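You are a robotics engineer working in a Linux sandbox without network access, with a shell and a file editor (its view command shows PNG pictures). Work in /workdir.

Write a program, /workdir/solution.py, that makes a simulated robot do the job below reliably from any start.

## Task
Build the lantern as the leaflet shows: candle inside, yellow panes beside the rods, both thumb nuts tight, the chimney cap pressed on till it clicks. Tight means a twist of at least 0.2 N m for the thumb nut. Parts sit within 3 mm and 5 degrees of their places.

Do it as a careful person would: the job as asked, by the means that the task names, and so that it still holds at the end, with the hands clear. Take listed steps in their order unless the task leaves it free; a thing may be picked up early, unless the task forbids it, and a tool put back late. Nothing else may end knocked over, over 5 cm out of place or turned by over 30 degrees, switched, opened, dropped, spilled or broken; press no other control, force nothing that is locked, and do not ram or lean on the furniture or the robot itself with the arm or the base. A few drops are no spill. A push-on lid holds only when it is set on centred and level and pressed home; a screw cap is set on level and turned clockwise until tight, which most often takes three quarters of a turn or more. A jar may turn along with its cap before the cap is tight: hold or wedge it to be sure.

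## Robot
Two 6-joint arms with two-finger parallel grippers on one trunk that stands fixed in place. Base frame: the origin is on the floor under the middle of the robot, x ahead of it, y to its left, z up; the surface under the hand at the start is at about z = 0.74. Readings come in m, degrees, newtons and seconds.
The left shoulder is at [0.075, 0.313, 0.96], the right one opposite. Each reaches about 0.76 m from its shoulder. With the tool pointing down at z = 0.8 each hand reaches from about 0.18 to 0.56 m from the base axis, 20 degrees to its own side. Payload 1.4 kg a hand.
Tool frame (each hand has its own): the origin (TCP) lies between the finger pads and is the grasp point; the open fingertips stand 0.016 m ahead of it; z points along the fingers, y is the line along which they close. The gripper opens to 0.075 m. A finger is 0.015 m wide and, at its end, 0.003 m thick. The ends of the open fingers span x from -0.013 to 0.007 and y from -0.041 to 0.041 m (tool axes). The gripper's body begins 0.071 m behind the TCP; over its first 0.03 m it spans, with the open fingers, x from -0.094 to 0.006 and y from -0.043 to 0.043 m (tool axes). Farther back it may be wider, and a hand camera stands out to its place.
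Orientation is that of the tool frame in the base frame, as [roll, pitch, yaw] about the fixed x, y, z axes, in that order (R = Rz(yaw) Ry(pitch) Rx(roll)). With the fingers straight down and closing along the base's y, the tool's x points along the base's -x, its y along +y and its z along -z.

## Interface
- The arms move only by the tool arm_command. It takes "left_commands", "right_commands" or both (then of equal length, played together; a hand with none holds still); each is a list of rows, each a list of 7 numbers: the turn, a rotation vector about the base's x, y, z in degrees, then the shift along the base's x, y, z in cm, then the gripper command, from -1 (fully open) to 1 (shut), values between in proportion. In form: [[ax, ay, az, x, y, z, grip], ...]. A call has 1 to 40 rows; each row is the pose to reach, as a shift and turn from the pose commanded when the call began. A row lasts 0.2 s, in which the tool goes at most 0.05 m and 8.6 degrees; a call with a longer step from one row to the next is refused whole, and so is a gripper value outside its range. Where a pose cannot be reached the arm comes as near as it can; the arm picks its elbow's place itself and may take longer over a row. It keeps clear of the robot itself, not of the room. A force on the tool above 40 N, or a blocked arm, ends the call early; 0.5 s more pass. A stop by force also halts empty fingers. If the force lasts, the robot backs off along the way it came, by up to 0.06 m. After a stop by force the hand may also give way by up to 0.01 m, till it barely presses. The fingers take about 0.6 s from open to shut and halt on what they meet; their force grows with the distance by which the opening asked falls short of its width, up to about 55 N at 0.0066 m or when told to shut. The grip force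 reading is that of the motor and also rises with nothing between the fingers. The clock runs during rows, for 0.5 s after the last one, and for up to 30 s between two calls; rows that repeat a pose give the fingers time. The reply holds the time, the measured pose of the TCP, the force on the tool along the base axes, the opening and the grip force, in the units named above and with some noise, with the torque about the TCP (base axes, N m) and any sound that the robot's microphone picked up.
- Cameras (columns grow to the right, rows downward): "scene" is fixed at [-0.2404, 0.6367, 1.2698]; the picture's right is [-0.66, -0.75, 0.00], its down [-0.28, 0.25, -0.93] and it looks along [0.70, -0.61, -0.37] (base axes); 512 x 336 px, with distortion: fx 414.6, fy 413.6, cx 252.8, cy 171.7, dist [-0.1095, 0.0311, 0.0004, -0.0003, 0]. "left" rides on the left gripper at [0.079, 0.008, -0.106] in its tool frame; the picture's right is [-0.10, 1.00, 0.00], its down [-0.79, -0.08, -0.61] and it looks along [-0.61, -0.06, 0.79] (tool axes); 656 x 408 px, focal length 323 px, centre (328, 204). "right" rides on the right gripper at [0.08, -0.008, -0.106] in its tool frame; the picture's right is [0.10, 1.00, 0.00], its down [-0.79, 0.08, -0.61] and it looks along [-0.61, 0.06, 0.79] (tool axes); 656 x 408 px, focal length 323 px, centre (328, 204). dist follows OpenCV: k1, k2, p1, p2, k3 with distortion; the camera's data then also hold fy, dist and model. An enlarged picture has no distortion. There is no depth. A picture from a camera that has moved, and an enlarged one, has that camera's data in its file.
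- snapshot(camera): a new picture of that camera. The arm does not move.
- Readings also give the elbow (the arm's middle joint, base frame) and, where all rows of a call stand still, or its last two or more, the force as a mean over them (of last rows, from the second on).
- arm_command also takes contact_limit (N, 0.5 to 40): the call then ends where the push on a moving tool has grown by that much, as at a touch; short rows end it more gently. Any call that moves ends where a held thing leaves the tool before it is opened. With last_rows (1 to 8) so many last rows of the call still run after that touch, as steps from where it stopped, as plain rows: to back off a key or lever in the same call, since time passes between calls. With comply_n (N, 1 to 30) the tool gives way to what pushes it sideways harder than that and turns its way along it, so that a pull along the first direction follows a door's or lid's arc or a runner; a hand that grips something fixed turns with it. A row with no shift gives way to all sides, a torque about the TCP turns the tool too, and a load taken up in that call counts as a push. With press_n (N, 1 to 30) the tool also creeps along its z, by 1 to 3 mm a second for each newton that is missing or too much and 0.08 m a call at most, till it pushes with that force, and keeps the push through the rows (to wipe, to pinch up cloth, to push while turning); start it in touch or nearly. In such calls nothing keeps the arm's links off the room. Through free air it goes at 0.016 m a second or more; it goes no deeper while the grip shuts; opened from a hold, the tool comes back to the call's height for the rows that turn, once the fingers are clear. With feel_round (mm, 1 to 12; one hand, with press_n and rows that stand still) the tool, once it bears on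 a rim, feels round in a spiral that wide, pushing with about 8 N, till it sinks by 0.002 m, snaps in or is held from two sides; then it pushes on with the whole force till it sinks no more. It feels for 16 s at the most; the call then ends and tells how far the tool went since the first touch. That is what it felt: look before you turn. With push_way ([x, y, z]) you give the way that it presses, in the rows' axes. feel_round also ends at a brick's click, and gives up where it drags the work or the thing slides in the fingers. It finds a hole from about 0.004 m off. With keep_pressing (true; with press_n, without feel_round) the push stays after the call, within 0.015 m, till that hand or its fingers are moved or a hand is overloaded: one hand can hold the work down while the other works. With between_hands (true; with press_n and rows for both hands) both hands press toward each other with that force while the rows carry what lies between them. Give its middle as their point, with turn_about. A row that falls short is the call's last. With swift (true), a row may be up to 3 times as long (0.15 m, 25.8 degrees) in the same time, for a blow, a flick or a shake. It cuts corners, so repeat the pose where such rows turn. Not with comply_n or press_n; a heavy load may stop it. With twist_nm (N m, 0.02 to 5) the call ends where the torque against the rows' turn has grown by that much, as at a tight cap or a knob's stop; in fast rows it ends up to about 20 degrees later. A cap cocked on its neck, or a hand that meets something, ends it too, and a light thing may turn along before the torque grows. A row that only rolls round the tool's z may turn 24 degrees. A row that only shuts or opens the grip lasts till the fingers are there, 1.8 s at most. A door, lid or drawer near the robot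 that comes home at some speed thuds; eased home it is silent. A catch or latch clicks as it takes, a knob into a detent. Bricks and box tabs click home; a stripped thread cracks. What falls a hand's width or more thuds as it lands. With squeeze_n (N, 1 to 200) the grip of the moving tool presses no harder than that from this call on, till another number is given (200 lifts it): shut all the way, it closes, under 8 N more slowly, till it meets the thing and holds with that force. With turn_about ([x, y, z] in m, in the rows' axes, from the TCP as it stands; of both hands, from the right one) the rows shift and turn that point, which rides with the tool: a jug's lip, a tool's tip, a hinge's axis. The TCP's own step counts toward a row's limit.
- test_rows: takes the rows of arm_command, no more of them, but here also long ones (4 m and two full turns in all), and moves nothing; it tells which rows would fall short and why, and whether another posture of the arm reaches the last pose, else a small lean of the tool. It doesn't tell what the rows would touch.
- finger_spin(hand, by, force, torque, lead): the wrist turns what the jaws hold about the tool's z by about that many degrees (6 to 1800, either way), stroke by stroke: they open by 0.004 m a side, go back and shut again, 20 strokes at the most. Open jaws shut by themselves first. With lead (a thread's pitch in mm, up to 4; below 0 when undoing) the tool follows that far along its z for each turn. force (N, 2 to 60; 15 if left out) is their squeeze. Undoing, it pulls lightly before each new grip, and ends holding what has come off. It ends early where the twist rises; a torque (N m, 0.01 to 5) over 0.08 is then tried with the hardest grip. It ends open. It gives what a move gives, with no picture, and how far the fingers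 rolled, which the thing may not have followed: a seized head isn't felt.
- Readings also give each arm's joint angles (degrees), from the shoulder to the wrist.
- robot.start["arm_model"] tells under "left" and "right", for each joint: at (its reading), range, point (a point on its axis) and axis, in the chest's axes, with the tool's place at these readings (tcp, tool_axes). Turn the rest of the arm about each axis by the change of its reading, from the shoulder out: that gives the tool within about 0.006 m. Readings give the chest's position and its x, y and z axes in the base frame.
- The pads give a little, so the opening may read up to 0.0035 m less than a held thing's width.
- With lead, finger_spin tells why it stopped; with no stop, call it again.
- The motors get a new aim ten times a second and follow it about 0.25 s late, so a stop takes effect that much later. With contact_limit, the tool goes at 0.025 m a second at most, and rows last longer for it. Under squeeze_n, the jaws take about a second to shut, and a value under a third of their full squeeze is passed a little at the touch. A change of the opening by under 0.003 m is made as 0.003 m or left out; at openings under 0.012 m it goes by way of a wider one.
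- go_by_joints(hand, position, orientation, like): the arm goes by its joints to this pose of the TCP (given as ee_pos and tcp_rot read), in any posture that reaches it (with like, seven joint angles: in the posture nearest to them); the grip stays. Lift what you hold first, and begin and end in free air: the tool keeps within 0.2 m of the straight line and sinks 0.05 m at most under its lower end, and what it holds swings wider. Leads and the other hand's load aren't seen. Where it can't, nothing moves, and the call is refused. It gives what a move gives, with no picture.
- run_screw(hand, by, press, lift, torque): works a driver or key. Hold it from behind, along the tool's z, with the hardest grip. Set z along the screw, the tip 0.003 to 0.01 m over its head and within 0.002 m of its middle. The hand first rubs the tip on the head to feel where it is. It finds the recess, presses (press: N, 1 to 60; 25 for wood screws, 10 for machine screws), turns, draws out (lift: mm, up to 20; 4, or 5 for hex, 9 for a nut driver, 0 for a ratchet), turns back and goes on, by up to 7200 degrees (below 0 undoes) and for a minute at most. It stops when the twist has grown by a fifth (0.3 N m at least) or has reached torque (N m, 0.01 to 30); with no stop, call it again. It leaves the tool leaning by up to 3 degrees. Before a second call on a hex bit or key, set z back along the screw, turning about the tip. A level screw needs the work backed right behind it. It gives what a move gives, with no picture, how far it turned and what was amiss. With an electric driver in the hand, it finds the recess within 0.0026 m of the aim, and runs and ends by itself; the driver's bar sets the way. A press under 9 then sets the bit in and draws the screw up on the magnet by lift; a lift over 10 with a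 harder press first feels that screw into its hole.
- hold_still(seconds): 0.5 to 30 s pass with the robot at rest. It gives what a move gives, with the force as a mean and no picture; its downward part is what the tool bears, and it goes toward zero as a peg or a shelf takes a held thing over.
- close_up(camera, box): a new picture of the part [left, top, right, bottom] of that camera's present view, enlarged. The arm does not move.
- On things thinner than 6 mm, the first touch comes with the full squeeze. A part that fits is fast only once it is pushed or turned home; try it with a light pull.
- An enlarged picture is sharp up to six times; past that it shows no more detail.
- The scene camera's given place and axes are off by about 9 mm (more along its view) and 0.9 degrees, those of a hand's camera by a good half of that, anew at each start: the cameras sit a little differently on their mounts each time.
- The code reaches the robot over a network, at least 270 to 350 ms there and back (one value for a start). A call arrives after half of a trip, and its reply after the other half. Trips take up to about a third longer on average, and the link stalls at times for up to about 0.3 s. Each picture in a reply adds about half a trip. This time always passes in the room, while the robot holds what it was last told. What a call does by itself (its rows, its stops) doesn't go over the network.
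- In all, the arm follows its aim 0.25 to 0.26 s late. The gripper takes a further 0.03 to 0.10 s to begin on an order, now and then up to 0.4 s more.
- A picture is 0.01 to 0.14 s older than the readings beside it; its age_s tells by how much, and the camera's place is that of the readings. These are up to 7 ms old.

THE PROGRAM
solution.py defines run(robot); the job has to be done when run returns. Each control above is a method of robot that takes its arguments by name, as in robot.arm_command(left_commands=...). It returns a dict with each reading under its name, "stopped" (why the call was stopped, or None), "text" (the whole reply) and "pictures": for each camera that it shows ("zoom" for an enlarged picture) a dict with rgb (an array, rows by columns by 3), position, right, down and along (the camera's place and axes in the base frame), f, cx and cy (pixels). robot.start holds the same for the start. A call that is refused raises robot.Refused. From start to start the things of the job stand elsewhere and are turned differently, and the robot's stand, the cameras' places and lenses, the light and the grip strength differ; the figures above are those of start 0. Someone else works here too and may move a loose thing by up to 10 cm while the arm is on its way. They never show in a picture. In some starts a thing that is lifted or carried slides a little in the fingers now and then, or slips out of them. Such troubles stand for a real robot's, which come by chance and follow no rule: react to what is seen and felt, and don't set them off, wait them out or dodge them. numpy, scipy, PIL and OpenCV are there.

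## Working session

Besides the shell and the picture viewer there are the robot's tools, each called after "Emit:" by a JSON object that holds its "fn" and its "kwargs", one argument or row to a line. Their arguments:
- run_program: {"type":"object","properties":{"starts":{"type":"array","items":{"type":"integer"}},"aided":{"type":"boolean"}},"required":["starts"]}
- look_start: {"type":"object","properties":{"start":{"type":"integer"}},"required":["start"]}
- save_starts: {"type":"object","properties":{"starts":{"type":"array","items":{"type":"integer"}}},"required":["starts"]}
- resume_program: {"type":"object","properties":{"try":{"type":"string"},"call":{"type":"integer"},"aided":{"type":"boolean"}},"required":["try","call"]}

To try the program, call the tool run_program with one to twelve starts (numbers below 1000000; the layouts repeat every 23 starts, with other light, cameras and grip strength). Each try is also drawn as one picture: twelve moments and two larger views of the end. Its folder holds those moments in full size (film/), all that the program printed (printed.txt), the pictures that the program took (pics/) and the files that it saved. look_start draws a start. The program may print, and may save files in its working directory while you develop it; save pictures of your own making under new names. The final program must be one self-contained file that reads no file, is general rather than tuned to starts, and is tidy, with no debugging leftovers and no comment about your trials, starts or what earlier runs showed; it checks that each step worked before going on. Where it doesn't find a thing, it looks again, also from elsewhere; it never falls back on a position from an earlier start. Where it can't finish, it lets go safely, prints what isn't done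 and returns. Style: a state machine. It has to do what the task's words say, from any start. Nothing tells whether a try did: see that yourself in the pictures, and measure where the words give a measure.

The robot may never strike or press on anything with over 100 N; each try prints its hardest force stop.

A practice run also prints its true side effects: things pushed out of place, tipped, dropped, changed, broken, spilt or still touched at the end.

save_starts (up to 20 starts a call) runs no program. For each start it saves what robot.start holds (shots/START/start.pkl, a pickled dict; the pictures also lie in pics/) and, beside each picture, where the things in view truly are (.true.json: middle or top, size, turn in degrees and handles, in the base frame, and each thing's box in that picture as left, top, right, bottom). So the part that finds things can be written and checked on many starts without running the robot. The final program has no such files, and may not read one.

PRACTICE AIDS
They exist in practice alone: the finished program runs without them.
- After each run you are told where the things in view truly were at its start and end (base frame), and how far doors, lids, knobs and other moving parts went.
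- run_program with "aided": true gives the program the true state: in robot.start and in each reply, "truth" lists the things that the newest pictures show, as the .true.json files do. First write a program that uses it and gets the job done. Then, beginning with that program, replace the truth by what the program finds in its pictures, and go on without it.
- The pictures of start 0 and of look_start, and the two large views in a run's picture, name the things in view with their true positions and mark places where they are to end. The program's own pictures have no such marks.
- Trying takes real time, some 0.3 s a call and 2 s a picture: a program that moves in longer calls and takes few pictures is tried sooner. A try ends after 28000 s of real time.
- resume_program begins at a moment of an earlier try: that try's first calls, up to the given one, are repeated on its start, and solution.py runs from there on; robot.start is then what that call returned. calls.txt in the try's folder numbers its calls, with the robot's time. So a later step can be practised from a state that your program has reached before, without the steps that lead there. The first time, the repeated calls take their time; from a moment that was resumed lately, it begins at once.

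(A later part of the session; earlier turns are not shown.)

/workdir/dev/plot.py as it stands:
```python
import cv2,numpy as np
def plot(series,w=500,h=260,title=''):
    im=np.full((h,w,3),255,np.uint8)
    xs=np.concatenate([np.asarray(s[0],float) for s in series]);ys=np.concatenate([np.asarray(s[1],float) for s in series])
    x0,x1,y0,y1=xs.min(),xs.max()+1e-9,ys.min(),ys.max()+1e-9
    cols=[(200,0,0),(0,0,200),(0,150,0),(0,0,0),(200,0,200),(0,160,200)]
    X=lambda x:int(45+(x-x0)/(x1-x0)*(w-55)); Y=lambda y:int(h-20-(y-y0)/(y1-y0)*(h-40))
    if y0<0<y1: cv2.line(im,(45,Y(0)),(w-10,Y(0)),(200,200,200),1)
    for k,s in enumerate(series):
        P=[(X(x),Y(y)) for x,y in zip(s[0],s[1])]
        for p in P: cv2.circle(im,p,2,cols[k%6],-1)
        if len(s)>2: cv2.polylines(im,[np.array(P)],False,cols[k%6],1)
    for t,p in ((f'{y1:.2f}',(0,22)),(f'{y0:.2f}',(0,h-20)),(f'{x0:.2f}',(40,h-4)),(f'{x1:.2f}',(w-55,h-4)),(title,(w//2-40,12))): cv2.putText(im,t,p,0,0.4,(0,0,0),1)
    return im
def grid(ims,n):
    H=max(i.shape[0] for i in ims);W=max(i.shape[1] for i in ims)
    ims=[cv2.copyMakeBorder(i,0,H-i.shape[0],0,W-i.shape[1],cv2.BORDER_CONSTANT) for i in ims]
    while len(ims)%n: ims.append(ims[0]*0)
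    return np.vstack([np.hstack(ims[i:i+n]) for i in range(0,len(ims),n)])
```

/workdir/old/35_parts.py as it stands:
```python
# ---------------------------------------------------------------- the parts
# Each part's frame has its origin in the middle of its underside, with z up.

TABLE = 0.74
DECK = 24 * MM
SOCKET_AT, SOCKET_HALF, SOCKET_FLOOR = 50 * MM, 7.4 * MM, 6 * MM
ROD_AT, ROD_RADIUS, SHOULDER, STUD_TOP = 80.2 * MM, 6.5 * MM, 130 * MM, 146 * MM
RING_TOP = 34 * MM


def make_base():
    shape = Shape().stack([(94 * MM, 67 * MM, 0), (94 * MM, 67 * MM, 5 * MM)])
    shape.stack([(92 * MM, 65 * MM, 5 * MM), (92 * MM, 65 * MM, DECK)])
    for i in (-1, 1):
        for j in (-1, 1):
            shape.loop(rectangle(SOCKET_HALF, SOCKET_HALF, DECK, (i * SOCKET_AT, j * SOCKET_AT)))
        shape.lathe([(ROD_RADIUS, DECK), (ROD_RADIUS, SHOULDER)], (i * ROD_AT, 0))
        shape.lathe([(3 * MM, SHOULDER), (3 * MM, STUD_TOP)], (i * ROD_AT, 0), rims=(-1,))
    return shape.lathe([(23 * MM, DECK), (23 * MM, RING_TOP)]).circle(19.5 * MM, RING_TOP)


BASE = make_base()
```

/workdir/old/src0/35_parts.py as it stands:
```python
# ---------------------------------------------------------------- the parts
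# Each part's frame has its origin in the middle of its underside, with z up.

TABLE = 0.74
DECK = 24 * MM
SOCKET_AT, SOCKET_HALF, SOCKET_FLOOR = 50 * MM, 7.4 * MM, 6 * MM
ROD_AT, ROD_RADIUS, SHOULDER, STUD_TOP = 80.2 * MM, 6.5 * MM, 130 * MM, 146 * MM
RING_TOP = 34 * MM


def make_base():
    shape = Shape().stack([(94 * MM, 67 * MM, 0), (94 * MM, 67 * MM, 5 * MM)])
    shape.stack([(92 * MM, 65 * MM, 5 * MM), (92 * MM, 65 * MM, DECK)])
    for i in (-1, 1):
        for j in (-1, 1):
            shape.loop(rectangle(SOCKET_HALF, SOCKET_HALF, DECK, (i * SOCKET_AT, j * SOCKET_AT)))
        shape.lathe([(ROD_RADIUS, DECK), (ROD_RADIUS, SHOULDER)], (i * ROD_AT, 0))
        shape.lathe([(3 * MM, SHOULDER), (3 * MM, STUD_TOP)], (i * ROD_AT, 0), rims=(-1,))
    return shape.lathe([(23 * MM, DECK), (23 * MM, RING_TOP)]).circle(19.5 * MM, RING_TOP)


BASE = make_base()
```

```bash
cd /workdir; cat src/55_arm.py src/60_workplace.py
```

```text
# ---------------------------------------------------------------- the arms


class Trouble(Exception):
    """A step went wrong in a way that another attempt may put right."""


Lens = namedtuple("Lens", "size f centre")


def read_tool(reply, hand):
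    R = Rotation.from_euler("xyz", reply[f"{hand}_tcp_rot"], degrees=True).as_matrix()
    return pose(reply[f"{hand}_ee_pos"], R)


def read_camera(data):
    axes = np.column_stack([data["right"], data["down"], data["along"]])
    return pose(data["position"], Rotation.from_matrix(axes).as_matrix())


class Arm:
    """One arm. Its joints are springs with friction: forces are made by aiming past the wanted
    angles, and a fading shake frees the joints where the tool has to stand exactly."""

    SHAKE = vec(1, 1, -1, 1, 1, 1)
    FADE = (1, -0.85, 0.7, -0.6, 0.5, -0.4, 0.3, -0.2, 0.1, 0)
    FRICTION = vec(0.15, 0.6, 0.2, 0.2, 0.1, 0.1)
    GENTLY = 0.5
    OPEN = 75 * MM

    def __init__(self, robot, hand, calibration):
        self.robot, self.hand, self.calibration = robot, hand, calibration
        self.held, self.busy_with, self.grip = None, None, -1.0
        data = robot.start["pictures"][hand]
        self.lens = Lens(vec(*np.shape(data["rgb"])[1::-1]), data["f"], vec(data["cx"], data["cy"]))
        self.read(robot.start)
        self.take_stock()

    def read(self, reply):
        self.q = backward(self.hand, read_tool(reply, self.hand))
        self.opening, self.moment = reply[f"{self.hand}_opening"], reply[f"{self.hand}_moment"]

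    def take_stock(self):
        """Go on from the measured pose."""
        self.goal, self.commanded = self.q, forward(self.hand, self.q)

    @property
    def pose(self):
        return self.calibration.tool(self.hand, self.q)

    @property
    def aimed(self):
        """The pose that the tool was last sent to."""
        return self.calibration.tool(self.hand, self.goal)

    @property
    def camera(self):
        return self.calibration.camera(self.hand, self.q)

    @property
    def shape(self):
        return hand_shape(self.opening, True)

    def joints(self, T):
        return self.calibration.joints(self.hand, T)

    def room(self, T):
        return joint_room(self.joints(T))

    def aim(self, q, push=(0, 0, 0), at=(0, 0, 0)):
        """The pose to command so that at the angles q the tool bears its load and pushes."""
        torques = joint_torques(self.hand, q, push, at)
        if self.held:
            centre = apply(self.held.local, self.held.shape.middle)
            torques += joint_torques(self.hand, q, Z * self.held.kind.weight, centre)
        return forward(self.hand, np.clip(q + torques / JOINT_SPRING, JOINT_LOW, JOINT_HIGH))

    def row(self, aim, start):
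        rotation = turn_of(aim[:3, :3] @ start[:3, :3].T)
        return [float(v) for v in (*rotation, *100 * (origin(aim) - origin(start)), self.grip)]

    def play(self, joints, push=(0, 0, 0), at=(0, 0, 0), **options):
        self.goal = joints[-1]
        return send({self: [self.aim(q, push, at) for q in joints]}, **options)

    def line(self, T, stride, start=None):
        """Joint angles along a straight line, a stride apart."""
        start = self.aimed if start is None else start
        step = step_between(start, T)
        count = int(max(length(step[:3]), length(step[3:]) * 4 * MM) / stride) + 1
        return [self.joints(between(start, T, (k + 1) / count)) for k in range(count)]

    def move(self, T, stride=15 * MM, **options):
        """Go straight to a pose, leading each joint by what its friction would hold it back."""
        joints = self.line(T, stride)
        lead = self.FRICTION * np.clip((joints[-1] - self.q) / 0.5, -1, 1)
        self.play([q + lead for q in joints], **options)
        self.goal = joints[-1]

    def settle(self, lead_in, size=1.0, **options):
        """Go along the joint angles and come to rest exactly on the last; for free air only."""
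        q = lead_in[-1]
        self.play([*lead_in, *(q + size * f * self.SHAKE for f in self.FADE)], **options)
        miss = self.q - q
        trust = np.clip(np.abs(miss).max() / 0.3 - 0.3, 0.2, 1)
        self.commanded = forward(self.hand, backward(self.hand, self.commanded) + trust * miss)
        return length(origin(self.pose) - origin(self.aimed))

    def twist(self, joints, **options):
        """Turn what is gripped along the joint angles, bearing lightly on it; gives the torque felt."""
        self.play(joints, -2 * Z, **options)
        return self.moment[2]

    def grips(self, kind):
        """Whether the fingers are shut on something as thick as this kind of thing."""
        return self.grip > 0.99 and max(kind.width - 4, kind.width / 2) < self.opening / MM < kind.width + 3

    def grip_for(self, opening):
        return float(np.clip(1 - 2 * opening / self.OPEN, -1, 1))

    def set_fingers(self, opening, **options):
        self.grip = self.grip_for(opening)
        self.play([self.goal], **options)

    def shut(self, squeeze):
        self.set_fingers(0, squeeze_n=squeeze)
        self.play([self.goal] * 2)


def send(moves, **options):
    """Command each arm's list of poses, all arms together; gives the last reply."""
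    arms, longest = list(moves), vec(0.045, 7.5) * (3 if options.get("swift") else 1)
    stages = [[arm.commanded for arm in arms]]
    for aims in zip(*moves.values()):
        pairs = list(zip(stages[-1], aims))
        steps = np.array([step_between(*pair) for pair in pairs]).reshape(-1, 2, 3)
        count = int((np.linalg.norm(steps, axis=2) / longest).max()) + 1
        stages += [[between(*pair, (k + 1) / count) for pair in pairs] for k in range(count)]
    while len(stages) > 1:
        rows = np.array([[arm.row(aim, arm.commanded) for arm, aim in zip(arms, aims)]
                         for aims in stages[1:41]])
        count = int((np.linalg.norm(rows[:, :, :3], axis=2).max(1) < 175).cumprod().sum())
        commands = {f"{arm.hand}_commands": rows[:count, k].tolist() for k, arm in enumerate(arms)}
        reply, stages = arms[0].robot.arm_command(**commands, **options), stages[count:]
        stopped = reply["stopped"] or next((key for key in reply if "out of reach" in key), None)
        for arm, aim in zip(arms, stages[0]):
            arm.commanded = aim
            arm.read(reply)
            if stopped:
                arm.take_stock()
        if stopped:
            raise Trouble(stopped)
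    return reply
# ---------------------------------------------------------------- the workplace

# Ways to look at something: heading, steepness, distance, and the camera's roll and pan.
VIEWS = np.array(list(itertools.product(
    range(-120, 121, 15), range(22, 90, 8), (0.8, 1, 1.2, 1.45, 1.75), range(-70, 71, 35), (-22, 0, 22))))
PARKED = {hand: pose((0.29, root[1], 1.04), tool_axes(0, 20)) for hand, root in ROOTS.items()}


class Thing:
    """A part or a fixture; it rides on its parent, which may be another thing or an arm."""

    def __init__(self, kind, T, parent=None):
        self.kind, self.shape = kind, kind.shape
        self.parent, self.local, self.slot = parent, T, None
        self.fitted = self.lost = False
        self.fast = self.shape not in FASTENERS

    @property
    def pose(self):
        return self.local if self.parent is None else self.parent.pose @ self.local

    @property
    def centre(self):
        return apply(self.pose, self.shape.middle)

    def put(self, T, parent=None):
        self.local, self.parent = T if parent is None else inverse(parent.pose) @ T, parent


class Workplace:
    """The two arms and the things that are known to be around them; plans moves between them."""

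    MARGIN, LIMBS_APART = 22 * MM, 140 * MM
    CLEAR_SIGHT = 20.0

    def __init__(self, robot):
        self.robot = robot
        self.calibration = Calibration({
            hand: inverse(read_tool(robot.start, hand)) @ read_camera(robot.start["pictures"][hand])
            for hand in ROOTS})
        self.left, self.right = self.arms = [Arm(robot, hand, self.calibration) for hand in ROOTS]
        self.things, self.setbacks, self.chance = [], 0, np.random.default_rng(0)

    def other(self, arm):
        return self.right if arm is self.left else self.left

    def named(self, name):
        return [thing for thing in self.things if thing.kind.name == name]

    @property
    def base(self):
        return self.named("base")[0]

    @property
    def rack(self):
        return self.named("rack")[0]

    def group(self, thing):
        """A thing with all that rides on it."""
        return [other for other in self.things if thing in (other, other.parent)]

    def whole(self, thing):
        """What a thing stands in, or else the thing itself."""
        return thing.parent if thing.parent in self.things else thing

    def obstacles(self, *ignored):
        return [Blocker(PLATFORM, np.eye(4), 10 * MM), Blocker(TRUNK, np.eye(4), 0),
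                *(Blocker(thing.shape, thing.pose, 0) for thing in self.things if thing not in ignored)]

    def other_hand(self, arm):
        other = self.other(arm)
        return Blocker(other.shape, other.pose, 30 * MM)

    def gap(self, bodies, T, obstacles, limit=MARGIN):
        """How far bodies (shape and pose on the tool) stay from everything, the tool being at T."""
        gap = limit
        for shape, local in bodies:
            place = T @ local
            gap = min(gap, apply(place, shape.corners)[:, 2].min() - TABLE)
            for other in obstacles:
                reach = max(gap, 1 * MM) + other.margin
                gap = min(gap, gap_between(shape, place, other.shape, other.pose, reach) - other.margin)
        return gap

    def elbow_room(self, arm, q, beside):
        """How far an arm at the angles q stays from the other arm at the angles beside."""
        return cdist(limbs(arm.hand, q), limbs(self.other(arm).hand, beside)).min() - self.LIMBS_APART

    @staticmethod
    def bodies(arm):
        return [(arm.shape, np.eye(4))] + ([(arm.held.shape, arm.held.local)] if arm.held else [])

    def route(self, arm, goal):
        """Joint angles that take the tool to the goal, clear of everything; None if no way is found."""
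        bodies, obstacles = self.bodies(arm), [*self.obstacles(arm.held), self.other_hand(arm)]
        first, last, ends = arm.goal, arm.joints(goal), [arm.aimed, goal]

        def clearance(q, T):
            return min(self.gap(bodies, T, obstacles), self.elbow_room(arm, q, self.other(arm).q))

        end_gaps = [clearance(q, T) - 3 * MM for q, T in zip((first, last), ends)]
        if end_gaps[1] < -3 * MM:
            return None
        lowest = min(T[2, 3] for T in ends) - 5 * MM

        def free(q):
            T = self.calibration.tool(arm.hand, q)
            needed = min(self.MARGIN, *(gap + 0.15 * length(origin(T) - origin(end))
                                        for gap, end in zip(end_gaps, ends)))
            return T[2, 3] > lowest and T[0, 3] < 0.72 and clearance(q, T) > needed - 0.1 * MM

        stops = [arm.joints(rise(T, height)) for T in ends for height in (0.02, 0.04, 0.07, 0.1, 0.15)]
        stops += [first + share * (last - first) + self.chance.normal((0, -0.5, -0.3, 0, 0, 0)) * size
                  for share, size in itertools.product((0, 0.5, 1), np.geomspace(4, 30, 40))]
        return shortest_way(np.vstack([first, last, np.clip(stops, JOINT_LOW + 2, JOINT_HIGH - 2)]), free)

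    def travel(self, arm, T, exact=False, ask_way=True):
        if not exact and near(arm.aimed, T, 5 * MM, 2):
            return
        path = self.route(arm, T)
        if path is None and ask_way:
            self.park(self.other(arm))
            path = self.route(arm, T)
        if path is None:
            raise Trouble(f"no free way for the {arm.hand} arm")
        if exact:
            arm.settle(path)
        else:
            arm.play(path)

    def park(self, arm):
        self.travel(arm, PARKED[arm.hand], ask_way=False)

    def vantage(self, arm, subject, points, distance, elevation, azimuth=None, tried=(), beside=None):
        """A pose of the tool from which its camera shows the points, unlike the views tried and
        clear of the other hand, parked or at the poses beside. After setbacks the choice varies."""
        target, mount = points.mean(0), self.calibration.mount(arm.hand)
        if azimuth is None:
            azimuth = heading(target - ROOTS[arm.hand])
        turned_by, steep, stretch, roll, pan = VIEWS.T
        sights = np.array([toward(*angles) for angles in zip(azimuth + turned_by, -steep)])
        costs = np.square([turned_by / 35, (steep - elevation) / 16, np.log(stretch) / 0.3, roll / 45, pan / 16]).sum(0)
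        costs += sum(8 * np.exp((sights @ old - 1) / 0.06) for old in tried)
        costs += self.chance.random(len(VIEWS)) * min(2 * self.setbacks, 6)
        other = self.other(arm)
        beside = beside or [PARKED[other.hand]]
        bodies, postures = self.bodies(arm), [other.joints(T) for T in beside]
        obstacles = [*self.obstacles(arm.held), *(Blocker(other.shape, T, 15 * MM) for T in beside)]
        blockers = [*self.blockers(arm, subject)[1:], *(Blocker(other.shape, T, 0) for T in beside[:1])]
        foreground = np.array([(target[0] - 0.07, target[1], TABLE)])
        best, least = None, math.inf
        for k in np.argsort(costs):
            if costs[k] >= least:
                break
            sight, eye = sights[k], target - sights[k] * distance * stretch[k]
            R = turn(sight * roll[k]) @ tool_axes(heading(sight), 90 - steep[k] - self.CLEAR_SIGHT)
            R = R @ turn(mount[:3, 1] * pan[k])
            T = pose(eye - R @ origin(mount), R)
            q = arm.joints(T)
            room = min([0.03, *(self.elbow_room(arm, q, posture) for posture in postures)]) if joint_room(q) > 5 else 0
            if room > 0.015:
                room = self.gap(bodies, T, obstacles, room)
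            if room > 0.015:
                cost = (costs[k] + 300 * (0.03 - room) + 12 * hidden(eye, points, blockers).mean()
                        + 6 * PLATFORM.hides(eye, foreground, 0)[0])
                if cost < least:
                    best, least = T, cost
                    self.view_cost = cost, VIEWS[k]  #DBG
        if best is None:
            raise Trouble(f"no place for the {arm.hand} arm to look from")
        return best

    def blockers(self, arm, subject):
        """What may hide the subject's things from an arm's camera."""
        other = self.other(arm)
        return [Blocker(other.shape, other.pose, 6 * MM), Blocker(PLATFORM, np.eye(4), 8 * MM),
                *(Blocker(thing.shape, thing.pose, 1 * MM) for thing in self.things
                  if thing not in subject and thing.shape is not BOARD)]

    def look(self, arm, points=None, most=4.0):
        """A picture from the arm's camera, enlarged as far as the points stay in it."""
        if points is None:
            data = self.robot.snapshot(camera=arm.hand)["pictures"][arm.hand]
        else:
            box = zoom_box(arm.lens, arm.camera, points, most)
            data = self.robot.close_up(camera=arm.hand, box=box)["pictures"]["zoom"]
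        given = self.calibration.given_mounts[arm.hand]
        arm.q = backward(arm.hand, read_camera(data) @ inverse(given))
        picture = Picture(data, arm.camera)
        picture.mask_out(hand_shape(arm.opening), arm.pose, picture.f / 60)
        picture.tag = (arm.hand, self.robot.calls, arm.q)  #DBG
        return picture


def shortest_way(stops, free):
    """The shortest way from the first of these joint angles to the second, by way of any others."""
    strides = (stops[:, None] - stops) / JOINT_STRIDE
    costs, counts = np.linalg.norm(strides, axis=2) + 1, np.abs(strides).max(2).astype(int) + 1

    @lru_cache(maxsize=None)
    def passable(a, b):
        steps = np.linspace(stops[a], stops[b], 2 * counts[a, b] + 1)[1:-1]
        return all(free(steps[k]) for k in np.argsort((np.arange(len(steps)) * 0.618 + 0.5) % 1))

    for stop in range(2, len(stops)):
        if not passable(0, 1) and not free(stops[stop]):
            costs[stop] = costs[:, stop] = np.inf
    for _ in range(500):
        onward, legs = dijkstra(costs, indices=1, return_predecessors=True)[1], []
        if onward[0] < 0:
            break
        while not legs or legs[-1][1] != 1:
            start = legs[-1][1] if legs else 0
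            legs.append((start, onward[start]))
        blocked = next((leg for leg in legs if not passable(*leg)), None)
        if blocked is None:
            return [q for a, b in legs for q in np.linspace(stops[a], stops[b], counts[a, b] + 1)][1:]
        costs[blocked] = costs[blocked[::-1]] = np.inf
    return None


def zoom_box(lens, place, points, most):
    size, seen = lens.size, apply(inverse(place), points)
    pixels = seen[:, :2] / np.maximum(seen[:, 2:], 0.02) * lens.f + lens.centre
    low, high = np.clip(pixels.min(0) - 14, 0, size), np.clip(pixels.max(0) + 14, 0, size)
    half = size / 2 * np.clip(((high - low) / size).max(), 1 / most, 0.98)
    middle = np.clip((low + high) / 2, half, size - half)
    return [float(v) for v in (*(middle - half), *(middle + half))]
```

```bash
cd /workdir; ls runs/037_start182/ runs/037_start182/ck | head -40; grep -n "out of reach" runs/037_start182/replies.txt | cut -c1-900 | head -5; sed -n 340,356p runs/037_start182/calls.txt | cut -c1-400
```

```text
runs/037_start182/:
calls.txt
ck
dbg
film
film.png
pics
printed.txt
replies.txt
solution.py
trace.txt

runs/037_start182/ck:
0.pkl
100.pkl
105.pkl
111.pkl
122.pkl
127.pkl
133.pkl
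146.pkl
151.pkl
157.pkl
168.pkl
173.pkl
186.pkl
192.pkl
202.pkl
207.pkl
213.pkl
224.pkl
229.pkl
23.pkl
235.pkl
245.pkl
250.pkl
256.pkl
265.pkl
270.pkl
276.pkl
345:#345 arm_command {'left_commands': 22} t: 873.6 | left_ee_pos: [0.2244, 0.2144, 1.0059] | left_tcp_rot: [-119.3, 3.8, -171.0] | left_force: [9.5, 5.7, 9.3] | left_moment: [1.03, 1.34, -2.15] | left_opening: 0.0437 | left_gripper_force: 0.1 | left_joint angles: [-19.5, -12.3, 0.0, 129.0, 78.0, 30.3, -21.2] | left hand out of reach, approached as far as the arm can: row 22 (row 22: the arm would meet the robot's body; short by 0.003 m and 3.0 degrees) | right_ee_pos: [0.4872, -0.3345, 0.8054] | right_tcp_rot: [-176.0, -3.8, 135.1] | right_force: [0.3, -0.4, -1.6] | right_moment: [-0.01, -0.04, 0.02] | right_opening: 0.0249 | right_gripper_force: 31.2 | right_joint angles: [-7.8, 57.0, 0.0, 61.0, 67.5, 90.9, 37.0]
346:#346 arm_command {'left_commands': 1} t: 882.5 | left_ee_pos: [0.2246, 0.2149, 1.0059] | left_tcp_rot: [-119.3, 3.8, -170.9] | left_force: [7.7, 2.7, 8.2] | left_moment: [0.83, 1.05, -1.45] | left_opening: 0.0437 | left_gripper_force: 0.0 | left_joint angles: [-19.7, -12.3, 0.0, 128.9, 78.0, 30.3, -21.3] | left hand out of reach, approached as far as the arm can: row 1 (row 1: the arm would meet the robot's body; short by 0.005 m and 5.0 degrees) | right_ee_pos: [0.4873, -0.3345, 0.8056] | right_tcp_rot: [-176.0, -3.8, 135.1] | right_force: [0.6, -0.5, -0.6] | right_moment: [-0.01, -0.05, 0.04] | right_opening: 0.0249 | right_gripper_force: 30.7 | right_joint angles: [-7.8, 57.0, 0.0, 61.0, 67.5, 90.9, 37.0]
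347:#347 arm_command {'left_commands': 1} t: 890.9 | left_ee_pos: [0.2246, 0.2149, 1.006] | left_tcp_rot: [-119.3, 3.9, -170.9] | left_force: [6.8, 2.5, 8.0] | left_moment: [0.84, 1.03, -1.47] | left_opening: 0.0437 | left_gripper_force: 0.0 | left_joint angles: [-19.7, -12.3, 0.0, 128.9, 78.0, 30.3, -21.3] | left hand out of reach, approached as far as the arm can: row 1 (row 1: the arm would meet the robot's body; short by 0.005 m and 4.0 degrees) | right_ee_pos: [0.4875, -0.3345, 0.8059] | right_tcp_rot: [-176.0, -3.8, 135.1] | right_force: [0.5, -0.6, -1.0] | right_moment: [-0.01, -0.02, 0.03] | right_opening: 0.0249 | right_gripper_force: 31.3 | right_joint angles: [-7.8, 57.0, 0.0, 60.9, 67.5, 90.9, 37.0]
348:#348 arm_command {'left_commands': 1} t: 898.4 | left_ee_pos: [0.2246, 0.2149, 1.006] | left_tcp_rot: [-119.3, 3.9, -170.9] | left_force: [6.7, 2.5, 7.9] | left_moment: [0.85, 1.07, -1.47] | left_opening: 0.0437 | left_gripper_force: 0.2 | left_joint angles: [-19.7, -12.3, 0.0, 128.9, 78.1, 30.3, -21.3] | left hand out of reach, approached as far as the arm can: row 1 (row 1: the arm would meet the robot's body; short by 0.005 m and 4.0 degrees) | right_ee_pos: [0.4876, -0.3345, 0.8061] | right_tcp_rot: [-176.0, -3.7, 135.1] | right_force: [0.4, -0.2, -0.9] | right_moment: [-0.03, -0.04, 0.01] | right_opening: 0.0249 | right_gripper_force: 30.8 | right_joint angles: [-7.8, 56.9, 0.0, 60.9, 67.5, 90.9, 37.0]
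349:#349 arm_command {'left_commands': 1} t: 907.1 | left_ee_pos: [0.2246, 0.2149, 1.0061] | left_tcp_rot: [-119.3, 3.9, -170.9] | left_force: [7.7, 1.9, 8.1] | left_moment: [0.85, 1.03, -1.5] | left_opening: 0.0437 | left_gripper_force: 0.0 | left_joint angles: [-19.7, -12.3, 0.0, 128.9, 78.1, 30.3, -21.3] | left hand out of reach, approached as far as the arm can: row 1 (row 1: the arm would meet the robot's body; short by 0.005 m and 4.0 degrees) | right_ee_pos: [0.4879, -0.3346, 0.8065] | right_tcp_rot: [-176.1, -3.7, 135.1] | right_force: [0.8, -0.5, -1.1] | right_moment: [-0.01, 0.0, 0.03] | right_opening: 0.0249 | right_gripper_force: 30.2 | right_joint angles: [-7.8, 56.9, 0.0, 60.9, 67.5, 90.9, 37.0]
340 850.5 s close_up
341 854.6 s arm_command
342 856.3 s arm_command
343 857.5 s arm_command
344 859.5 s arm_command
345 873.6 s arm_command
346 882.5 s arm_command
347 890.9 s arm_command
348 898.4 s arm_command
349 907.1 s arm_command
350 917.7 s arm_command
351 928.4 s arm_command
352 931.4 s arm_command
353 931.8 s close_up
354 932.6 s close_up
355 937.5 s arm_command
356 940.5 s arm_command
```

```bash
cd /workdir; cat src/20_kinematics.py; cat dev/main.py
```

```text
# ---------------------------------------------------------------- arm kinematics

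ROOTS = {"left": vec(0.06, 0.3, 0.96), "right": vec(0.06, -0.3, 0.96)}
SHOULDER_OUT, UPPER_ARM, FOREARM, WRIST_DROP = 0.02, 0.264, vec(0.245, 0, 0.06), 0.0739
WRIST_TO_TCP = vec(0.044, 0, 0.1663)
FINGERS_DOWN = np.diag([-1.0, 1.0, -1.0])
JOINT_LOW, JOINT_HIGH = vec(-84, -25, 30, -87, -87, -117), vec(84, 105, 150, 87, 87, 117)
JOINT_STRIDE = vec(3.5, 3.5, 4, 5, 6, 7)
JOINT_SPRING = np.radians(vec(80, 80, 80, 20, 10, 10))


def tool_axes(yaw, tilt=0.0):
    """Fingers down with the camera behind them, then tipped forward and turned to a heading."""
    return turn(Z * yaw) @ turn(-Y * tilt) @ FINGERS_DOWN


def chain(hand, q):
    """The tool's pose, and a point on and the direction of each joint's axis."""
    plane = turn(Z * q[0])
    shoulder = ROOTS[hand] + plane[:, 0] * SHOULDER_OUT
    elbow = shoulder + toward(q[0], 90 - q[1]) * UPPER_ARM
    wrist = elbow + plane @ turn(Y * (q[1] + q[2] - 90)) @ FOREARM
    pitched = plane @ turn(Y * (q[1] + q[2] + q[3] - 180))
    centre = wrist - pitched[:, 2] * WRIST_DROP
    rolled = pitched @ turn(X * q[4])
    R = rolled @ turn(Z * q[5]) @ FINGERS_DOWN
    points = np.array([ROOTS[hand], shoulder, elbow, wrist, centre, centre])
    axes = np.array([Z, plane[:, 1], plane[:, 1], plane[:, 1], pitched[:, 0], rolled[:, 2]])
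    return pose(centre + R @ WRIST_TO_TCP, R), points, axes


def forward(hand, q):
    return chain(hand, q)[0]


def backward(hand, T):
    """Joint angles for a pose of the tool; out of reach, the elbow comes out straight."""
    centre = T[:3, 3] - T[:3, :3] @ WRIST_TO_TCP - ROOTS[hand]
    bearing = heading(centre)
    M = turn(-Z * bearing) @ T[:3, :3] @ FINGERS_DOWN
    pitch = math.atan2(M[0, 2], M[2, 2])
    out = math.hypot(centre[0], centre[1]) - SHOULDER_OUT + WRIST_DROP * math.sin(pitch)
    up = centre[2] + WRIST_DROP * math.cos(pitch)
    fore = math.hypot(FOREARM[0], FOREARM[2])
    cosine = (out ** 2 + up ** 2 - UPPER_ARM ** 2 - fore ** 2) / (2 * UPPER_ARM * fore)
    bend = math.acos(max(-1, min(1, cosine)))
    lift = math.atan2(out, up) - math.atan2(fore * math.sin(bend), UPPER_ARM + fore * math.cos(bend))
    elbow = bend + math.atan2(FOREARM[2], FOREARM[0])
    rest = (lift, elbow, pitch + math.pi - lift - elbow,
            math.asin(max(-1, min(1, -M[1, 2]))), math.atan2(M[1, 0], M[1, 1]))
    return np.r_[bearing, np.degrees(rest)]


def joint_room(q):
    """How far the joints are from their nearest limit."""
    return float(np.minimum(q - JOINT_LOW, JOINT_HIGH - q).min())


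def limbs(hand, q):
    """Points along the forearm, the wrist and the gripper's body."""
    T, points, _ = chain(hand, q)
    knots = np.vstack([points[2:5], apply(T, (-0.044, 0, -0.08))])
    return np.linspace(knots[:-1], knots[1:], 7).reshape(-1, 3)


def joint_torques(hand, q, force, at):
    """What a force, acting at a point given in the tool's frame, puts on the joints."""
    T, points, axes = chain(hand, q)
    return (np.cross(apply(T, at) - points, force) * axes).sum(1)
def against_truth(w, thing, T):
    """the fitted pose's centre relative to the base, less the true one (base axes, mm)"""
    b = truth('lantern base'); nm = {'post': 'grooved post', 'red pane': 'red glass', 'yellow pane': 'yellow glass', 'candle': 'candle', 'roof': 'lantern roof', 'nut': 'thumb nut', 'cap': 'chimney cap'}[thing.kind.name]
    ts = truth(nm)
    if not b or not ts: return ''
    rel = apply(T, thing.shape.middle) - w.base.centre
    t = min(ts, key=lambda t: length(np.subtract(t['centre'], b[0]['centre']) - rel))
    return f"vs truth {((rel - np.subtract(t['centre'], b[0]['centre'])) * 1e3).round(1)} tilt {t.get('tilt')}"

def checkpoint(job, state):
    os.makedirs('ck', exist_ok=True); job.state = state
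    dump(job, f"ck/{DEV['robot'].calls}.pkl"); say('=====', state, job.part.kind.name if job.part and state in ('fetch', 'regrip') else '')
    if 'lookouts' in CONFIG and state == 'choose':
        say('things', *(f"{t.kind.name} {fmt(t.pose)}" for t in job.things if t.parent is None))
        for k, (arm, picture) in enumerate(job.lookouts(job.right)): dump((picture, DEV['robot'].truth), f'dbg/lookout{k}.pkl')
        return True
    return CONFIG.get('until') in (state, f'{state}:{job.part and job.part.kind.name}') or job.setbacks > int(CONFIG.get('setbacks', 99)) or os.path.exists('/workdir/STOP')

def run(robot):
    robot = DEV['robot'] = Wrap(robot)
    for k in CONFIG.get('skip', '').split(','): FITTINGS.pop(k.replace('_', ' '), None)
    try:
        if 'ck' in CONFIG:
            job = load('/workdir/runs/' + CONFIG['ck'] + '.pkl'); robot.calls = int(CONFIG['ck'].split('/')[-1])
            if 'do' in CONFIG: exec(open(f"/workdir/dev/{CONFIG['do']}.py").read(), globals(), globals().update(job=job, robot=robot) or globals())
            state = CONFIG.get('state', job.state)
        else:
            job, state = Job(robot), 'survey'
        job.work(state)
        if 'after' in CONFIG: exec(open(f"/workdir/dev/{CONFIG['after']}.py").read(), globals().update(job=job, robot=robot) or globals())
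        say('END')
    except Exception:
        import traceback; say(traceback.format_exc())
    print(' ' * 2500)
```

```bash
cd /workdir; grep -h -o "out of reach, approached as far as the arm can: [^|]*" runs/0[2-3]*/replies.txt | sed 's/row [0-9]*//g; s/short by.*//' | sort | uniq -c; grep -l "robot's body" runs/*/replies.txt; grep -n "TRUNK\|PLATFORM" src/35_parts.py; sed -n '/def hand_shape/,/^$/p' src/35_parts.py; grep -n "joint_room\|\.room" src/*.py | cut -c1-170
```

```text
     10 out of reach, approached as far as the arm can:  (: the arm would meet the other arm; 
      7 out of reach, approached as far as the arm can:  (: the arm would meet the robot's body; 
runs/026_start2/replies.txt
runs/027_start0/replies.txt
runs/037_start182/replies.txt
91:TRUNK = Shape().stack([(60, 120, 885), (60, 120, 1300)]).scaled(MM)
92:PLATFORM = Shape().stack([(150, 500, 740), (150, 500, 885)]).scaled(MM)
def hand_shape(opening, camera=False):
    return make_hand(round(opening / MM * 2) / 4, camera)

src/20_kinematics.py:54:def joint_room(q):
src/55_arm.py:68:        return joint_room(self.joints(T))
src/60_workplace.py:160:            room = min([0.03, *(self.elbow_room(arm, q, posture) for posture in postures)]) if joint_room(q) > 5 else 0
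src/70_handling.py:46:            room = min(room, arm.room(P))
src/75_fitting.py:64:                    for yaw in (0, 180)), key=arm.room)
src/75_fitting.py:229:        runs = itertools.groupby(joints, key=lambda q: joint_room(q) > 4)
src/75_fitting.py:271:        T = max((pose(origin(cap.pose) + Z * 38 * MM, tool_axes(yaw)) for yaw in headings), key=arm.room)
```

```bash
cd /workdir; cat src/70_handling.py; cat src/35_parts.py
```

```text
# ---------------------------------------------------------------- handling things

LIFT = 35 * MM
TILTS = (0, 10, -10, 20, -20, 30, -30, 45, -45, 60, -60, 75, -75, 90, -90, 120, -120, 135, -135)

# grip: the tool's pose in the thing's frame; end: the pose that the thing is taken to.
Plan = namedtuple("Plan", "arm grip end")


def grips(kind, tilts):
    """The ways to hold a thing, best first: a cost, and the grips that its symmetry makes alike."""
    period, found = kind.spin or kind.sides, []
    sides = range(0, 360 if any(kind.hold[:2]) else period, kind.sides)
    for tilt, shallower, side in itertools.product(tilts, range(0, 16 - kind.depth, 4)[:3], sides):
        R = tool_axes(side, tilt)
        G = pose((kind.hold - R[:, 2] * (kind.depth + shallower)) * MM, R)
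        alike = [pose(R=turn(Z * spin)) @ G for spin in range(0, 360, period)]
        found.append(((tilt / 25) ** 2 + shallower, alike))
    return sorted(found, key=lambda entry: entry[0])


def wide_for(kind):
    """The opening with which the fingers go round a thing."""
    return min(Arm.OPEN, (kind.width + 22) * MM)


def narrow_for(kind):
    """The opening with which the fingers leave a thing."""
    return (kind.width + 12) * MM


def backed(T, kind):
    """The tool's pose T, drawn back till the fingers are clear of a thing."""
    top = kind.shape.corners[:, 2].max() - kind.hold[2] * MM
    return T @ pose(-Z * max(45 * MM, top + 28 * MM))


class Handler(Finder):
    """Takes hold of things, carries them and slides them over the table."""

    def strain(self, arm, kind, T, opening, obstacles, lift=0.0):
        """How awkward it is to hold something with the tool at T and to lift it from there;
        infinite if the arm or the room does not allow it."""
        poses, room, gap = [T, backed(T, kind), rise(T, lift)], math.inf, 12 * MM
        for P in poses:
            room = min(room, arm.room(P))
            if room < 3:
                return math.inf
        for P in poses:
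            gap = self.gap([(hand_shape(opening, True), np.eye(4))], P, obstacles, gap)
            if gap < 1.1 * MM:
                return math.inf
        return 16 / room + 10 * MM / gap + (arm.joints(T)[5] / 90) ** 2

    def plan(self, thing, targets, arms, tilts=TILTS, lift=LIFT):
        """The best way to take a thing in one grip to the first target that allows it, or None.
        After setbacks the choice varies."""
        kind, here, best, least = thing.kind, self.obstacles(), None, math.inf
        ways = list(itertools.product(grips(kind, tilts), arms))

        @lru_cache(maxsize=None)
        def taking(way):
            (_, alike), arm = ways[way]
            return [self.strain(arm, kind, thing.pose @ G, wide_for(kind), here, LIFT)
                    + self.chance.random() * min(self.setbacks, 2) for G in alike]

        for target in targets:
            there = [*self.obstacles(thing), Blocker(thing.shape, target, 0)]
            for way, ((cost, alike), arm) in enumerate(ways):
                if cost + 2 < least and cost + min(taking(way)) < least:
                    first = taking(way)
                    last = [self.strain(arm, kind, target @ G, narrow_for(kind), there, lift) for G in alike]
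                    if cost + min(first) + min(last) < least:
                        grip, least = alike[np.argmin(first)], cost + min(first) + min(last)
                        best = Plan(arm, grip, target @ alike[np.argmin(last)] @ inverse(grip))
            if best:
                break
        return best

    def sweeps(self, thing, way):
        """The things that one would brush by sliding a thing through these poses."""
        return [other for other in self.things if other not in self.group(thing) and any(
            gap_between(thing.shape, T, other.shape, other.pose, 15 * MM) < 15 * MM for T in way)]

    def plan_slide(self, thing, way, arms):
        """The best plans, one for each arm, to slide a thing through the poses; None if there are none."""
        kind, group, choices = thing.kind, self.group(thing), []
        stages = [(T, [*self.obstacles(*group), *(Blocker(part.shape, T @ inverse(thing.pose) @ part.pose, 0)
                                                  for part in group)])
                  for T in (way[0], way[-1], way[len(way) // 2])]
        for arm in arms:
            choices.append([])
            for cost, alike in grips(kind, (0, 10, 20, 30, 40, 50)):
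                G = min(alike, key=lambda G: length(origin(way[-1] @ G) - ROOTS[arm.hand]))
                for T, obstacles in stages:
                    if cost < math.inf:
                        cost += self.strain(arm, kind, T @ G, wide_for(kind), obstacles) / 2
                if cost < math.inf:
                    choices[-1].append((cost, Plan(arm, G, way[-1])))
        hand = hand_shape(wide_for(kind), True)
        for team in sorted(itertools.product(*choices), key=lambda team: sum(cost for cost, _ in team)):
            places = [(plan.grip, backed(plan.grip, kind)) for _, plan in team]
            if len(team) == 1 or all(gap_between(hand, A, hand, B, 0.04) > 0.035
                                     for A, B in itertools.product(*places)):
                return [plan for _, plan in team]
        return None

    def refresh(self, arm, thing):
        """Look at a thing, or at what it stands in, and put its pose right; tells if it is there."""
        whole = self.whole(thing)
        things, shape = self.frame(whole)
        picture = self.look(arm, apply(whole.pose, shape.corners), 3)
        if whole is self.base:
            return self.anchor(arm, picture)
        picture.blockers = self.blockers(arm, things)
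        tilt = 2 if whole.shape is ROOF else 0.5
        doubt = self.doubt(arm, whole.pose, vec(3, 3, tilt) * MM, vec(tilt, tilt, 2))
        fit = locate(picture, shape, whole.pose, doubt, enough=0.8)
        note(f"refresh {whole.kind.name}", [picture], shape, fit, step_between(whole.pose, fit.pose))  #DBG
        if fit.share < 0.68 or fit.count < 30:
            return False
        whole.put(fit.pose)
        return True

    def take_hold(self, thing, plans):
        kind = thing.kind
        for arm, grip, _ in plans:
            arm.grip = arm.grip_for(wide_for(kind))
            self.travel(arm, backed(thing.pose @ grip, kind), exact=True, ask_way=arm is plans[0].arm)
            if not self.refresh(arm, thing):
                self.whole(thing).lost = True
                raise Trouble(f"the {kind.name} is not where it was")
        for arm, grip, _ in plans:
            T, arm.busy_with = thing.pose @ grip, kind
            above = between(backed(T, kind), T, 0.2)
            miss = arm.settle([*arm.line(above, 10 * MM), *arm.line(T, 10 * MM, above)], Arm.GENTLY)
            say("at grasp", step_between(T, arm.pose))  #DBG
            if miss > 6 * MM:
                self.whole(thing).lost = True
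                raise Trouble(f"the fingers met something on their way to the {kind.name}")
            arm.shut(kind.squeeze)
            say("shut", arm.opening, step_between(T, arm.pose))  #DBG
        if not all(plan.arm.grips(kind) for plan in plans):
            thing.lost = self.whole(thing).lost = True
            raise Trouble(f"the fingers missed the {kind.name}")

    def let_go(self, kind, *arms):
        """Take the strain off what the fingers hold, open them and draw back."""
        with suppress(Trouble):
            send({arm: [arm.aim(arm.q)] * 2 for arm in arms})
        for arm in arms:
            arm.goal, arm.held = arm.q, None
            arm.set_fingers(narrow_for(kind))
        for arm in arms:
            arm.busy_with = None
            arm.move(backed(arm.aimed, kind), 8 * MM)

    def pick_up(self, thing, plan, lift=LIFT):
        arm = plan.arm
        self.take_hold(thing, [plan])
        thing.put(arm.pose @ centred(thing.kind, inverse(arm.pose) @ thing.pose, inverse(plan.grip)), arm)
        arm.held = thing
        arm.move(rise(arm.aimed, lift), 7 * MM)
        if not arm.grips(thing.kind):
            raise Trouble(f"the {thing.kind.name} slipped out of the fingers")

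    def slide(self, thing, way, plans):
        """Slide a thing through the poses, pulling as hard as its friction turns out to need."""
        self.take_hold(thing, plans)
        arms, force = [plan.arm for plan in plans], thing.kind.weight / len(plans)
        grips_now = [inverse(thing.pose) @ arm.pose for arm in arms]
        for T in [*way[1:], *[way[-1]] * 4]:
            ends = [T @ grip for grip in grips_now]
            pulls = [level(origin(end) - origin(arm.pose)) for arm, end in zip(arms, ends)]
            if max(map(length, pulls)) < 5 * MM:
                continue
            low = Z * (0.5 * thing.kind.hold[2] * MM)
            send({arm: [arm.aim(arm.joints(between(arm.pose, end, share)), unit(pull) * force - Z, -low @ end[:3, :3])
                        for share in (0.25, 0.5, 0.75, 1, 1)] for arm, end, pull in zip(arms, ends, pulls)})
            lag = np.mean([(origin(end) - origin(arm.pose)) @ unit(pull) for arm, end, pull in zip(arms, ends, pulls)])
            force = float(np.clip(force + 90 * lag, 0, 12))
            say("slide", T, force, *(step_between(end, arm.pose) for arm, end in zip(arms, ends)), [a.opening for a in arms])  #DBG
        miss = np.mean([origin(arm.pose) - origin(end) for arm, end in zip(arms, ends)], axis=0)
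        if thing is self.base:
            self.calibration.place_base(shifted(way[-1], level(miss)), 4 * MM, 3)
        else:
            thing.put(shifted(way[-1], level(miss)))
        self.let_go(thing.kind, *arms)
        if not self.refresh(arms[0], thing):
            thing.lost = True
            raise Trouble(f"the {thing.kind.name} did not come along")


def centred(kind, found, planned):
    """Where a thing comes to lie in the tool's frame as the fingers shut on it."""
    point = apply(found, vec(*kind.hold) * MM) * (1, 0, 1)
    return pose(point - planned[:3, :3] @ kind.hold * MM, planned[:3, :3])
# ---------------------------------------------------------------- the parts
# Each part's frame has its origin in the middle of its underside, with z up.
# The shapes are drawn in millimetres.

TABLE = 0.74
SIDES = (-1, 1)
QUARTERS = list(itertools.product(SIDES, SIDES))
RACK_ROW = (-69, -23, 23, 69)


def make_base():
    shape = Shape().stack([(94, 67, 0), (94, 67, 5)]).stack([(92, 65, 5), (92, 65, 24)])
    for i, j in QUARTERS:
        shape.loop(rectangle(7.4, 7.4, 24, (50 * i, 50 * j)))
    for i in SIDES:
        shape.lathe([(6.5, 24), (6.5, 130)], (80.1 * i, 0))
        shape.lathe([(3, 130), (3, 146)], (80.1 * i, 0), rims=(-1,))
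    return shape.lathe([(23, 24), (23, 34)]).circle(19.5, 34).scaled(MM)


def make_post():
    def bar(half, taper, centre):
        tip = half - taper
        shape.stack([(tip, tip, 0), (half, half, 5), (half, half, 119), (tip, tip, 124)], centre)
    shape = Shape()
    bar(3, 0.95, (0, 0))
    for i, j in QUARTERS:
        bar(2.57, 1.08, (4.43 * i, 4.43 * j))
    return shape.scaled(MM)


def make_pane():
    shape = Shape()
    half = (45, 0), (46.5, 2), (46.5, 103), (45, 105)
    rim = [*half, *((-x, z) for x, z in half[::-1])]
    for side in SIDES:
        shape.loop([vec(x, 1.5 * side, z) for x, z in rim])
    return shape.solid([a for a, _ in shape.lines]).scaled(MM)


def make_roof():
    shape = Shape().stack([(94, 67, 0), (94, 67, 4)]).stack([(48, 56.1, 4), (17, 17, 28.1)])
    shape.lathe([(15, 28.1), (15, 53.8)])
    shape.lathe([(11.5, 53.8), (11.5, 59.5), (10.3, 62.6)], rims=(0, 2))
    return shape.circle(4, 4, (80, 0)).circle(4, 4, (-80, 0)).scaled(MM)


def make_rack():
    shape = Shape().stack([(95, 95, 0), (95, 95, 10)])
    shape.stack([(88, 15.8, 10), (88, 15.8, 34)], (0, -66))
    for x in RACK_ROW:
        shape.loop(rectangle(8, 8, 34, (x, -66)))
        shape.stack([(7.5, 45, 10), (7.5, 45, 30)], (x, 40))
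    return shape.scaled(MM)


@lru_cache(maxsize=None)
def make_hand(half, camera=False):
    """The gripper in its tool frame, for half its opening; its edges are those its camera sees."""
    shape = Shape()
    for side in SIDES:
        tip, knuckle, root, outer, heel = (
            [vec(x, side * (y + half), z) for x, y, z in corners] for corners in (
                [(-7.7, -0.2, 14.8), (6, 0, 16), (6, 2.8, 16), (-7.7, 2.7, 14.8)],
                [(6.1, 0.3, -11.4), (6.2, 7.6, -11.4), (-28.5, 1, -11.4), (-28.5, 6, -11.4)],
                [(8.2, 20, -63.1), (8.2, 4, -63.1), (-66, 2, -55), (-70, 22, -63)],
                [(6.2, 25.2, -53.2)],
                [(-44.7, 1.3, -30.6)]))
        shape.path(heel + tip[:3] + knuckle[1:2] + outer).path(root[:2])
        shape.solid(tip + knuckle).solid(knuckle + outer + root)
    shape.solid(np.vstack([rectangle(51, max(43, half + 25), z, (-44, 0)) for z in (-65, -101)]))
    shape.solid(np.vstack([rectangle(34, 34, z, (-44, 0)) for z in (-101, -250)]))
    if camera:
        lens = pose((80, 0, -106), turn(-Y * 37.5))
        shape.solid(apply(lens, np.vstack([rectangle(22, 30, z) for z in (3, -28)])))
        shape.solid(np.vstack([rectangle(50, 12, z, (40, 0)) for z in (-122, -140)]))
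    return shape.scaled(MM)


def hand_shape(opening, camera=False):
    return make_hand(round(opening / MM * 2) / 4, camera)


BASE, POST, PANE, ROOF, RACK = make_base(), make_post(), make_pane(), make_roof(), make_rack()
CANDLE = Shape().lathe([(17.5, 0), (19, 1.6), (19, 58.5), (18.4, 59.8)]).scaled(MM)
NUT = Shape().lathe([(12.8, 5), (12.8, 15.1)]).lathe([(7, 0), (7, 5)], rims=(0,))
NUT = NUT.circle(3.3, 15.1).scaled(MM)
CAP = Shape(smooth=True).lathe([(17, 0), (17, 13.8), (12.2, 20.6), (1, 24)], rims=(0, 1, 2)).scaled(MM)
FASTENERS, THREAD, PITCH = (NUT, CAP), 6.3 * MM, 1 * MM
BOARD = Shape().stack([(110, 110, 0), (110, 110, 10)]).scaled(MM)
TRUNK = Shape().stack([(60, 120, 885), (60, 120, 1300)]).scaled(MM)
PLATFORM = Shape().stack([(150, 500, 740), (150, 500, 885)]).scaled(MM)

# How a thing looks and how it is held. spin: the turn that leaves it as it was, 0 if it is round;
# leans: the angles at which it may come to rest; weight and squeeze in newtons; hold: the point by
# which it is gripped; sides: the turn between the ways to grip it there; width: its thickness
# there; depth: how far along the fingers that point comes to lie (these in millimetres).
Kind = namedtuple("Kind", "name shape colours spin leans weight squeeze hold sides width depth")
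KINDS = {row[0]: Kind(*row) for row in (
    ("base", BASE, ("green",), 180, (0,), 13, 200, (80.1, 0, 84), 15, 13, -3),
    ("rack", RACK, ("wood", "brass", "red"), 360, (0,), 5, 200, (-70, -66, 25), 180, 32, 7),
    ("board", BOARD, ("wood",), 90, (0,), 0, None, None, None, None, None),
    ("candle", CANDLE, ("white", "grey"), 0, (0, 70, 90), 0.6, 25, (0, 0, 40), 15, 38, 6),
    ("post", POST, ("brass",), 90, (0, 90), 1.4, 200, (0, 0, 110), 90, 14, 5),
    ("red pane", PANE, ("red",), 180, (0,), 0.7, 25, (0, 0, 88), 180, 3, 5),
    ("yellow pane", PANE, ("brass",), 180, (0,), 0.7, 25, (0, 0, 88), 180, 3, 5),
    ("roof", ROOF, ("green",), 180, (0,), 1.7, 200, (0, 0, 41), 10, 30, 8),
    ("nut", NUT, ("brass",), 0, (0, 22, 52, 90, 180), 0.4, 30, (0, 0, 10), 15, 25, 10),
    ("cap", CAP, ("brass",), 0, (0, 20, 35, 90, 180), 0.5, 30, (0, 0, 8), 15, 34, 11))}
```

```bash
cd /workdir; cat dev/base.py | head -30; grep -h "robot's body" runs/026_start2/replies.txt runs/027_start0/replies.txt | cut -c1-620
```

```text
import glob,pickle,json,sys,os,time
for _f in sorted(glob.glob('/workdir/src/*.py')): exec(compile(open(_f).read(),_f,'exec'))
sys.path.insert(0,'/workdir/dev')
from plot import plot,grid
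np.set_printoptions(precision=4,suppress=True,linewidth=200)
def campose(p): return pose(p['position'],Rotation.from_matrix(np.c_[p['right'],p['down'],p['along']]).as_matrix())
def loadpic(run,k):
    f=glob.glob(f'/workdir/runs/{run}/pics/{k:03d}_*.png')[0]
    d=json.load(open(f[:-4]+'.json')); d['rgb']=cv2.imread(f)[:,:,::-1].copy(); return d
def pic(run,k,slack=.002):
    d=loadpic(run,k); return Picture(d,campose(d),slack)
def draw(pic,items,sc=1,flip=True,txt='',sp=5):
    im=cv2.resize(pic.rgb[:,:,::-1],None,fx=sc,fy=sc,interpolation=cv2.INTER_CUBIC if sc>=1 else cv2.INTER_AREA)
    cols=[(0,0,255),(255,0,255),(255,128,0),(255,255,255),(0,255,255)]
    for i,it in enumerate(items):
        shape,T=it[:2]; P,W=facing_edges(pic,shape,T,sp/min(sc,1))
        U=pic.pixels(apply(T,P))
        for u in U[pic.shows(U)]: 
            v=(u+0.5)*sc-0.5
            cv2.circle(im,(int(round(v[0]*16)),int(round(v[1]*16))),10,cols[i%5],-1,cv2.LINE_AA,4)
    if flip: im=im[::-1,::-1].copy()
    cv2.putText(im,txt,(3,14),0,0.5,(0,255,255),1)
    return im
def show(ims,n,f='a'): cv2.imwrite(f'/workdir/tmp/{f}.png',grid(ims,n))
def bundle(make,params,views,fixed=(),reaches=(10,6,4,3,2),prior=None,psd=1.0):
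    """views: list of [[(picture,key,offset)],T,blockers]; make(key,**params) (mm); fits parameters and poses"""
    names=[k for k in params if k not in fixed]; p0=dict(params)
    for reach in reaches:
        cache={}
        def shp(key,k=None,e=0):
#185 arm_command {'left_commands': 15} t: 365.1 | left_ee_pos: [0.0793, 0.0437, 1.0212] | left_tcp_rot: [159.8, 12.5, 82.6] | left_force: [1.2, -0.1, -1.7] | left_moment: [-0.03, 0.0, 0.01] | left_opening: 0.0246 | left_gripper_force: 0.1 | left_joint angles: [98.5, -5.4, 0.0, 101.8, 71.5, 110.5, 1.2] | left hand out of reach, approached as far as the arm can: row 8 (row 8: the arm would meet the robot's body; short by 0.006 m and 3.0 degrees) | right_ee_pos: [0.2657, -0.0102, 0.9542] | right_tcp_rot: [-179.0, 40.0, -102.0] | right_force: [0.4, 0.7, -3.2] | right_moment: [0.06, -0.02, 0.0] | right_opening: 0.0293
#238 arm_command {'left_commands': 12} t: 571.8 | left_ee_pos: [0.226, 0.2608, 0.8848] | left_tcp_rot: [-166.1, 2.7, 177.7] | left_force: [1.0, -1.1, 0.5] | left_moment: [0.06, 0.03, 0.0] | left_opening: 0.0247 | left_gripper_force: 0.0 | left_joint angles: [0.3, -11.3, 0.0, 137.6, 51.5, 76.0, -2.1] | left hand out of reach, approached as far as the arm can: row 12 (row 12: the arm would meet the robot's body; short by 0.013 m and 2.0 degrees) | right_ee_pos: [0.2354, -0.1933, 0.9937] | right_tcp_rot: [-179.9, 3.6, -149.3] | right_force: [0.1, -0.9, 1.3] | right_moment: [0.05, 0.0, 0.03] | right_opening: 0.0371 |
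```

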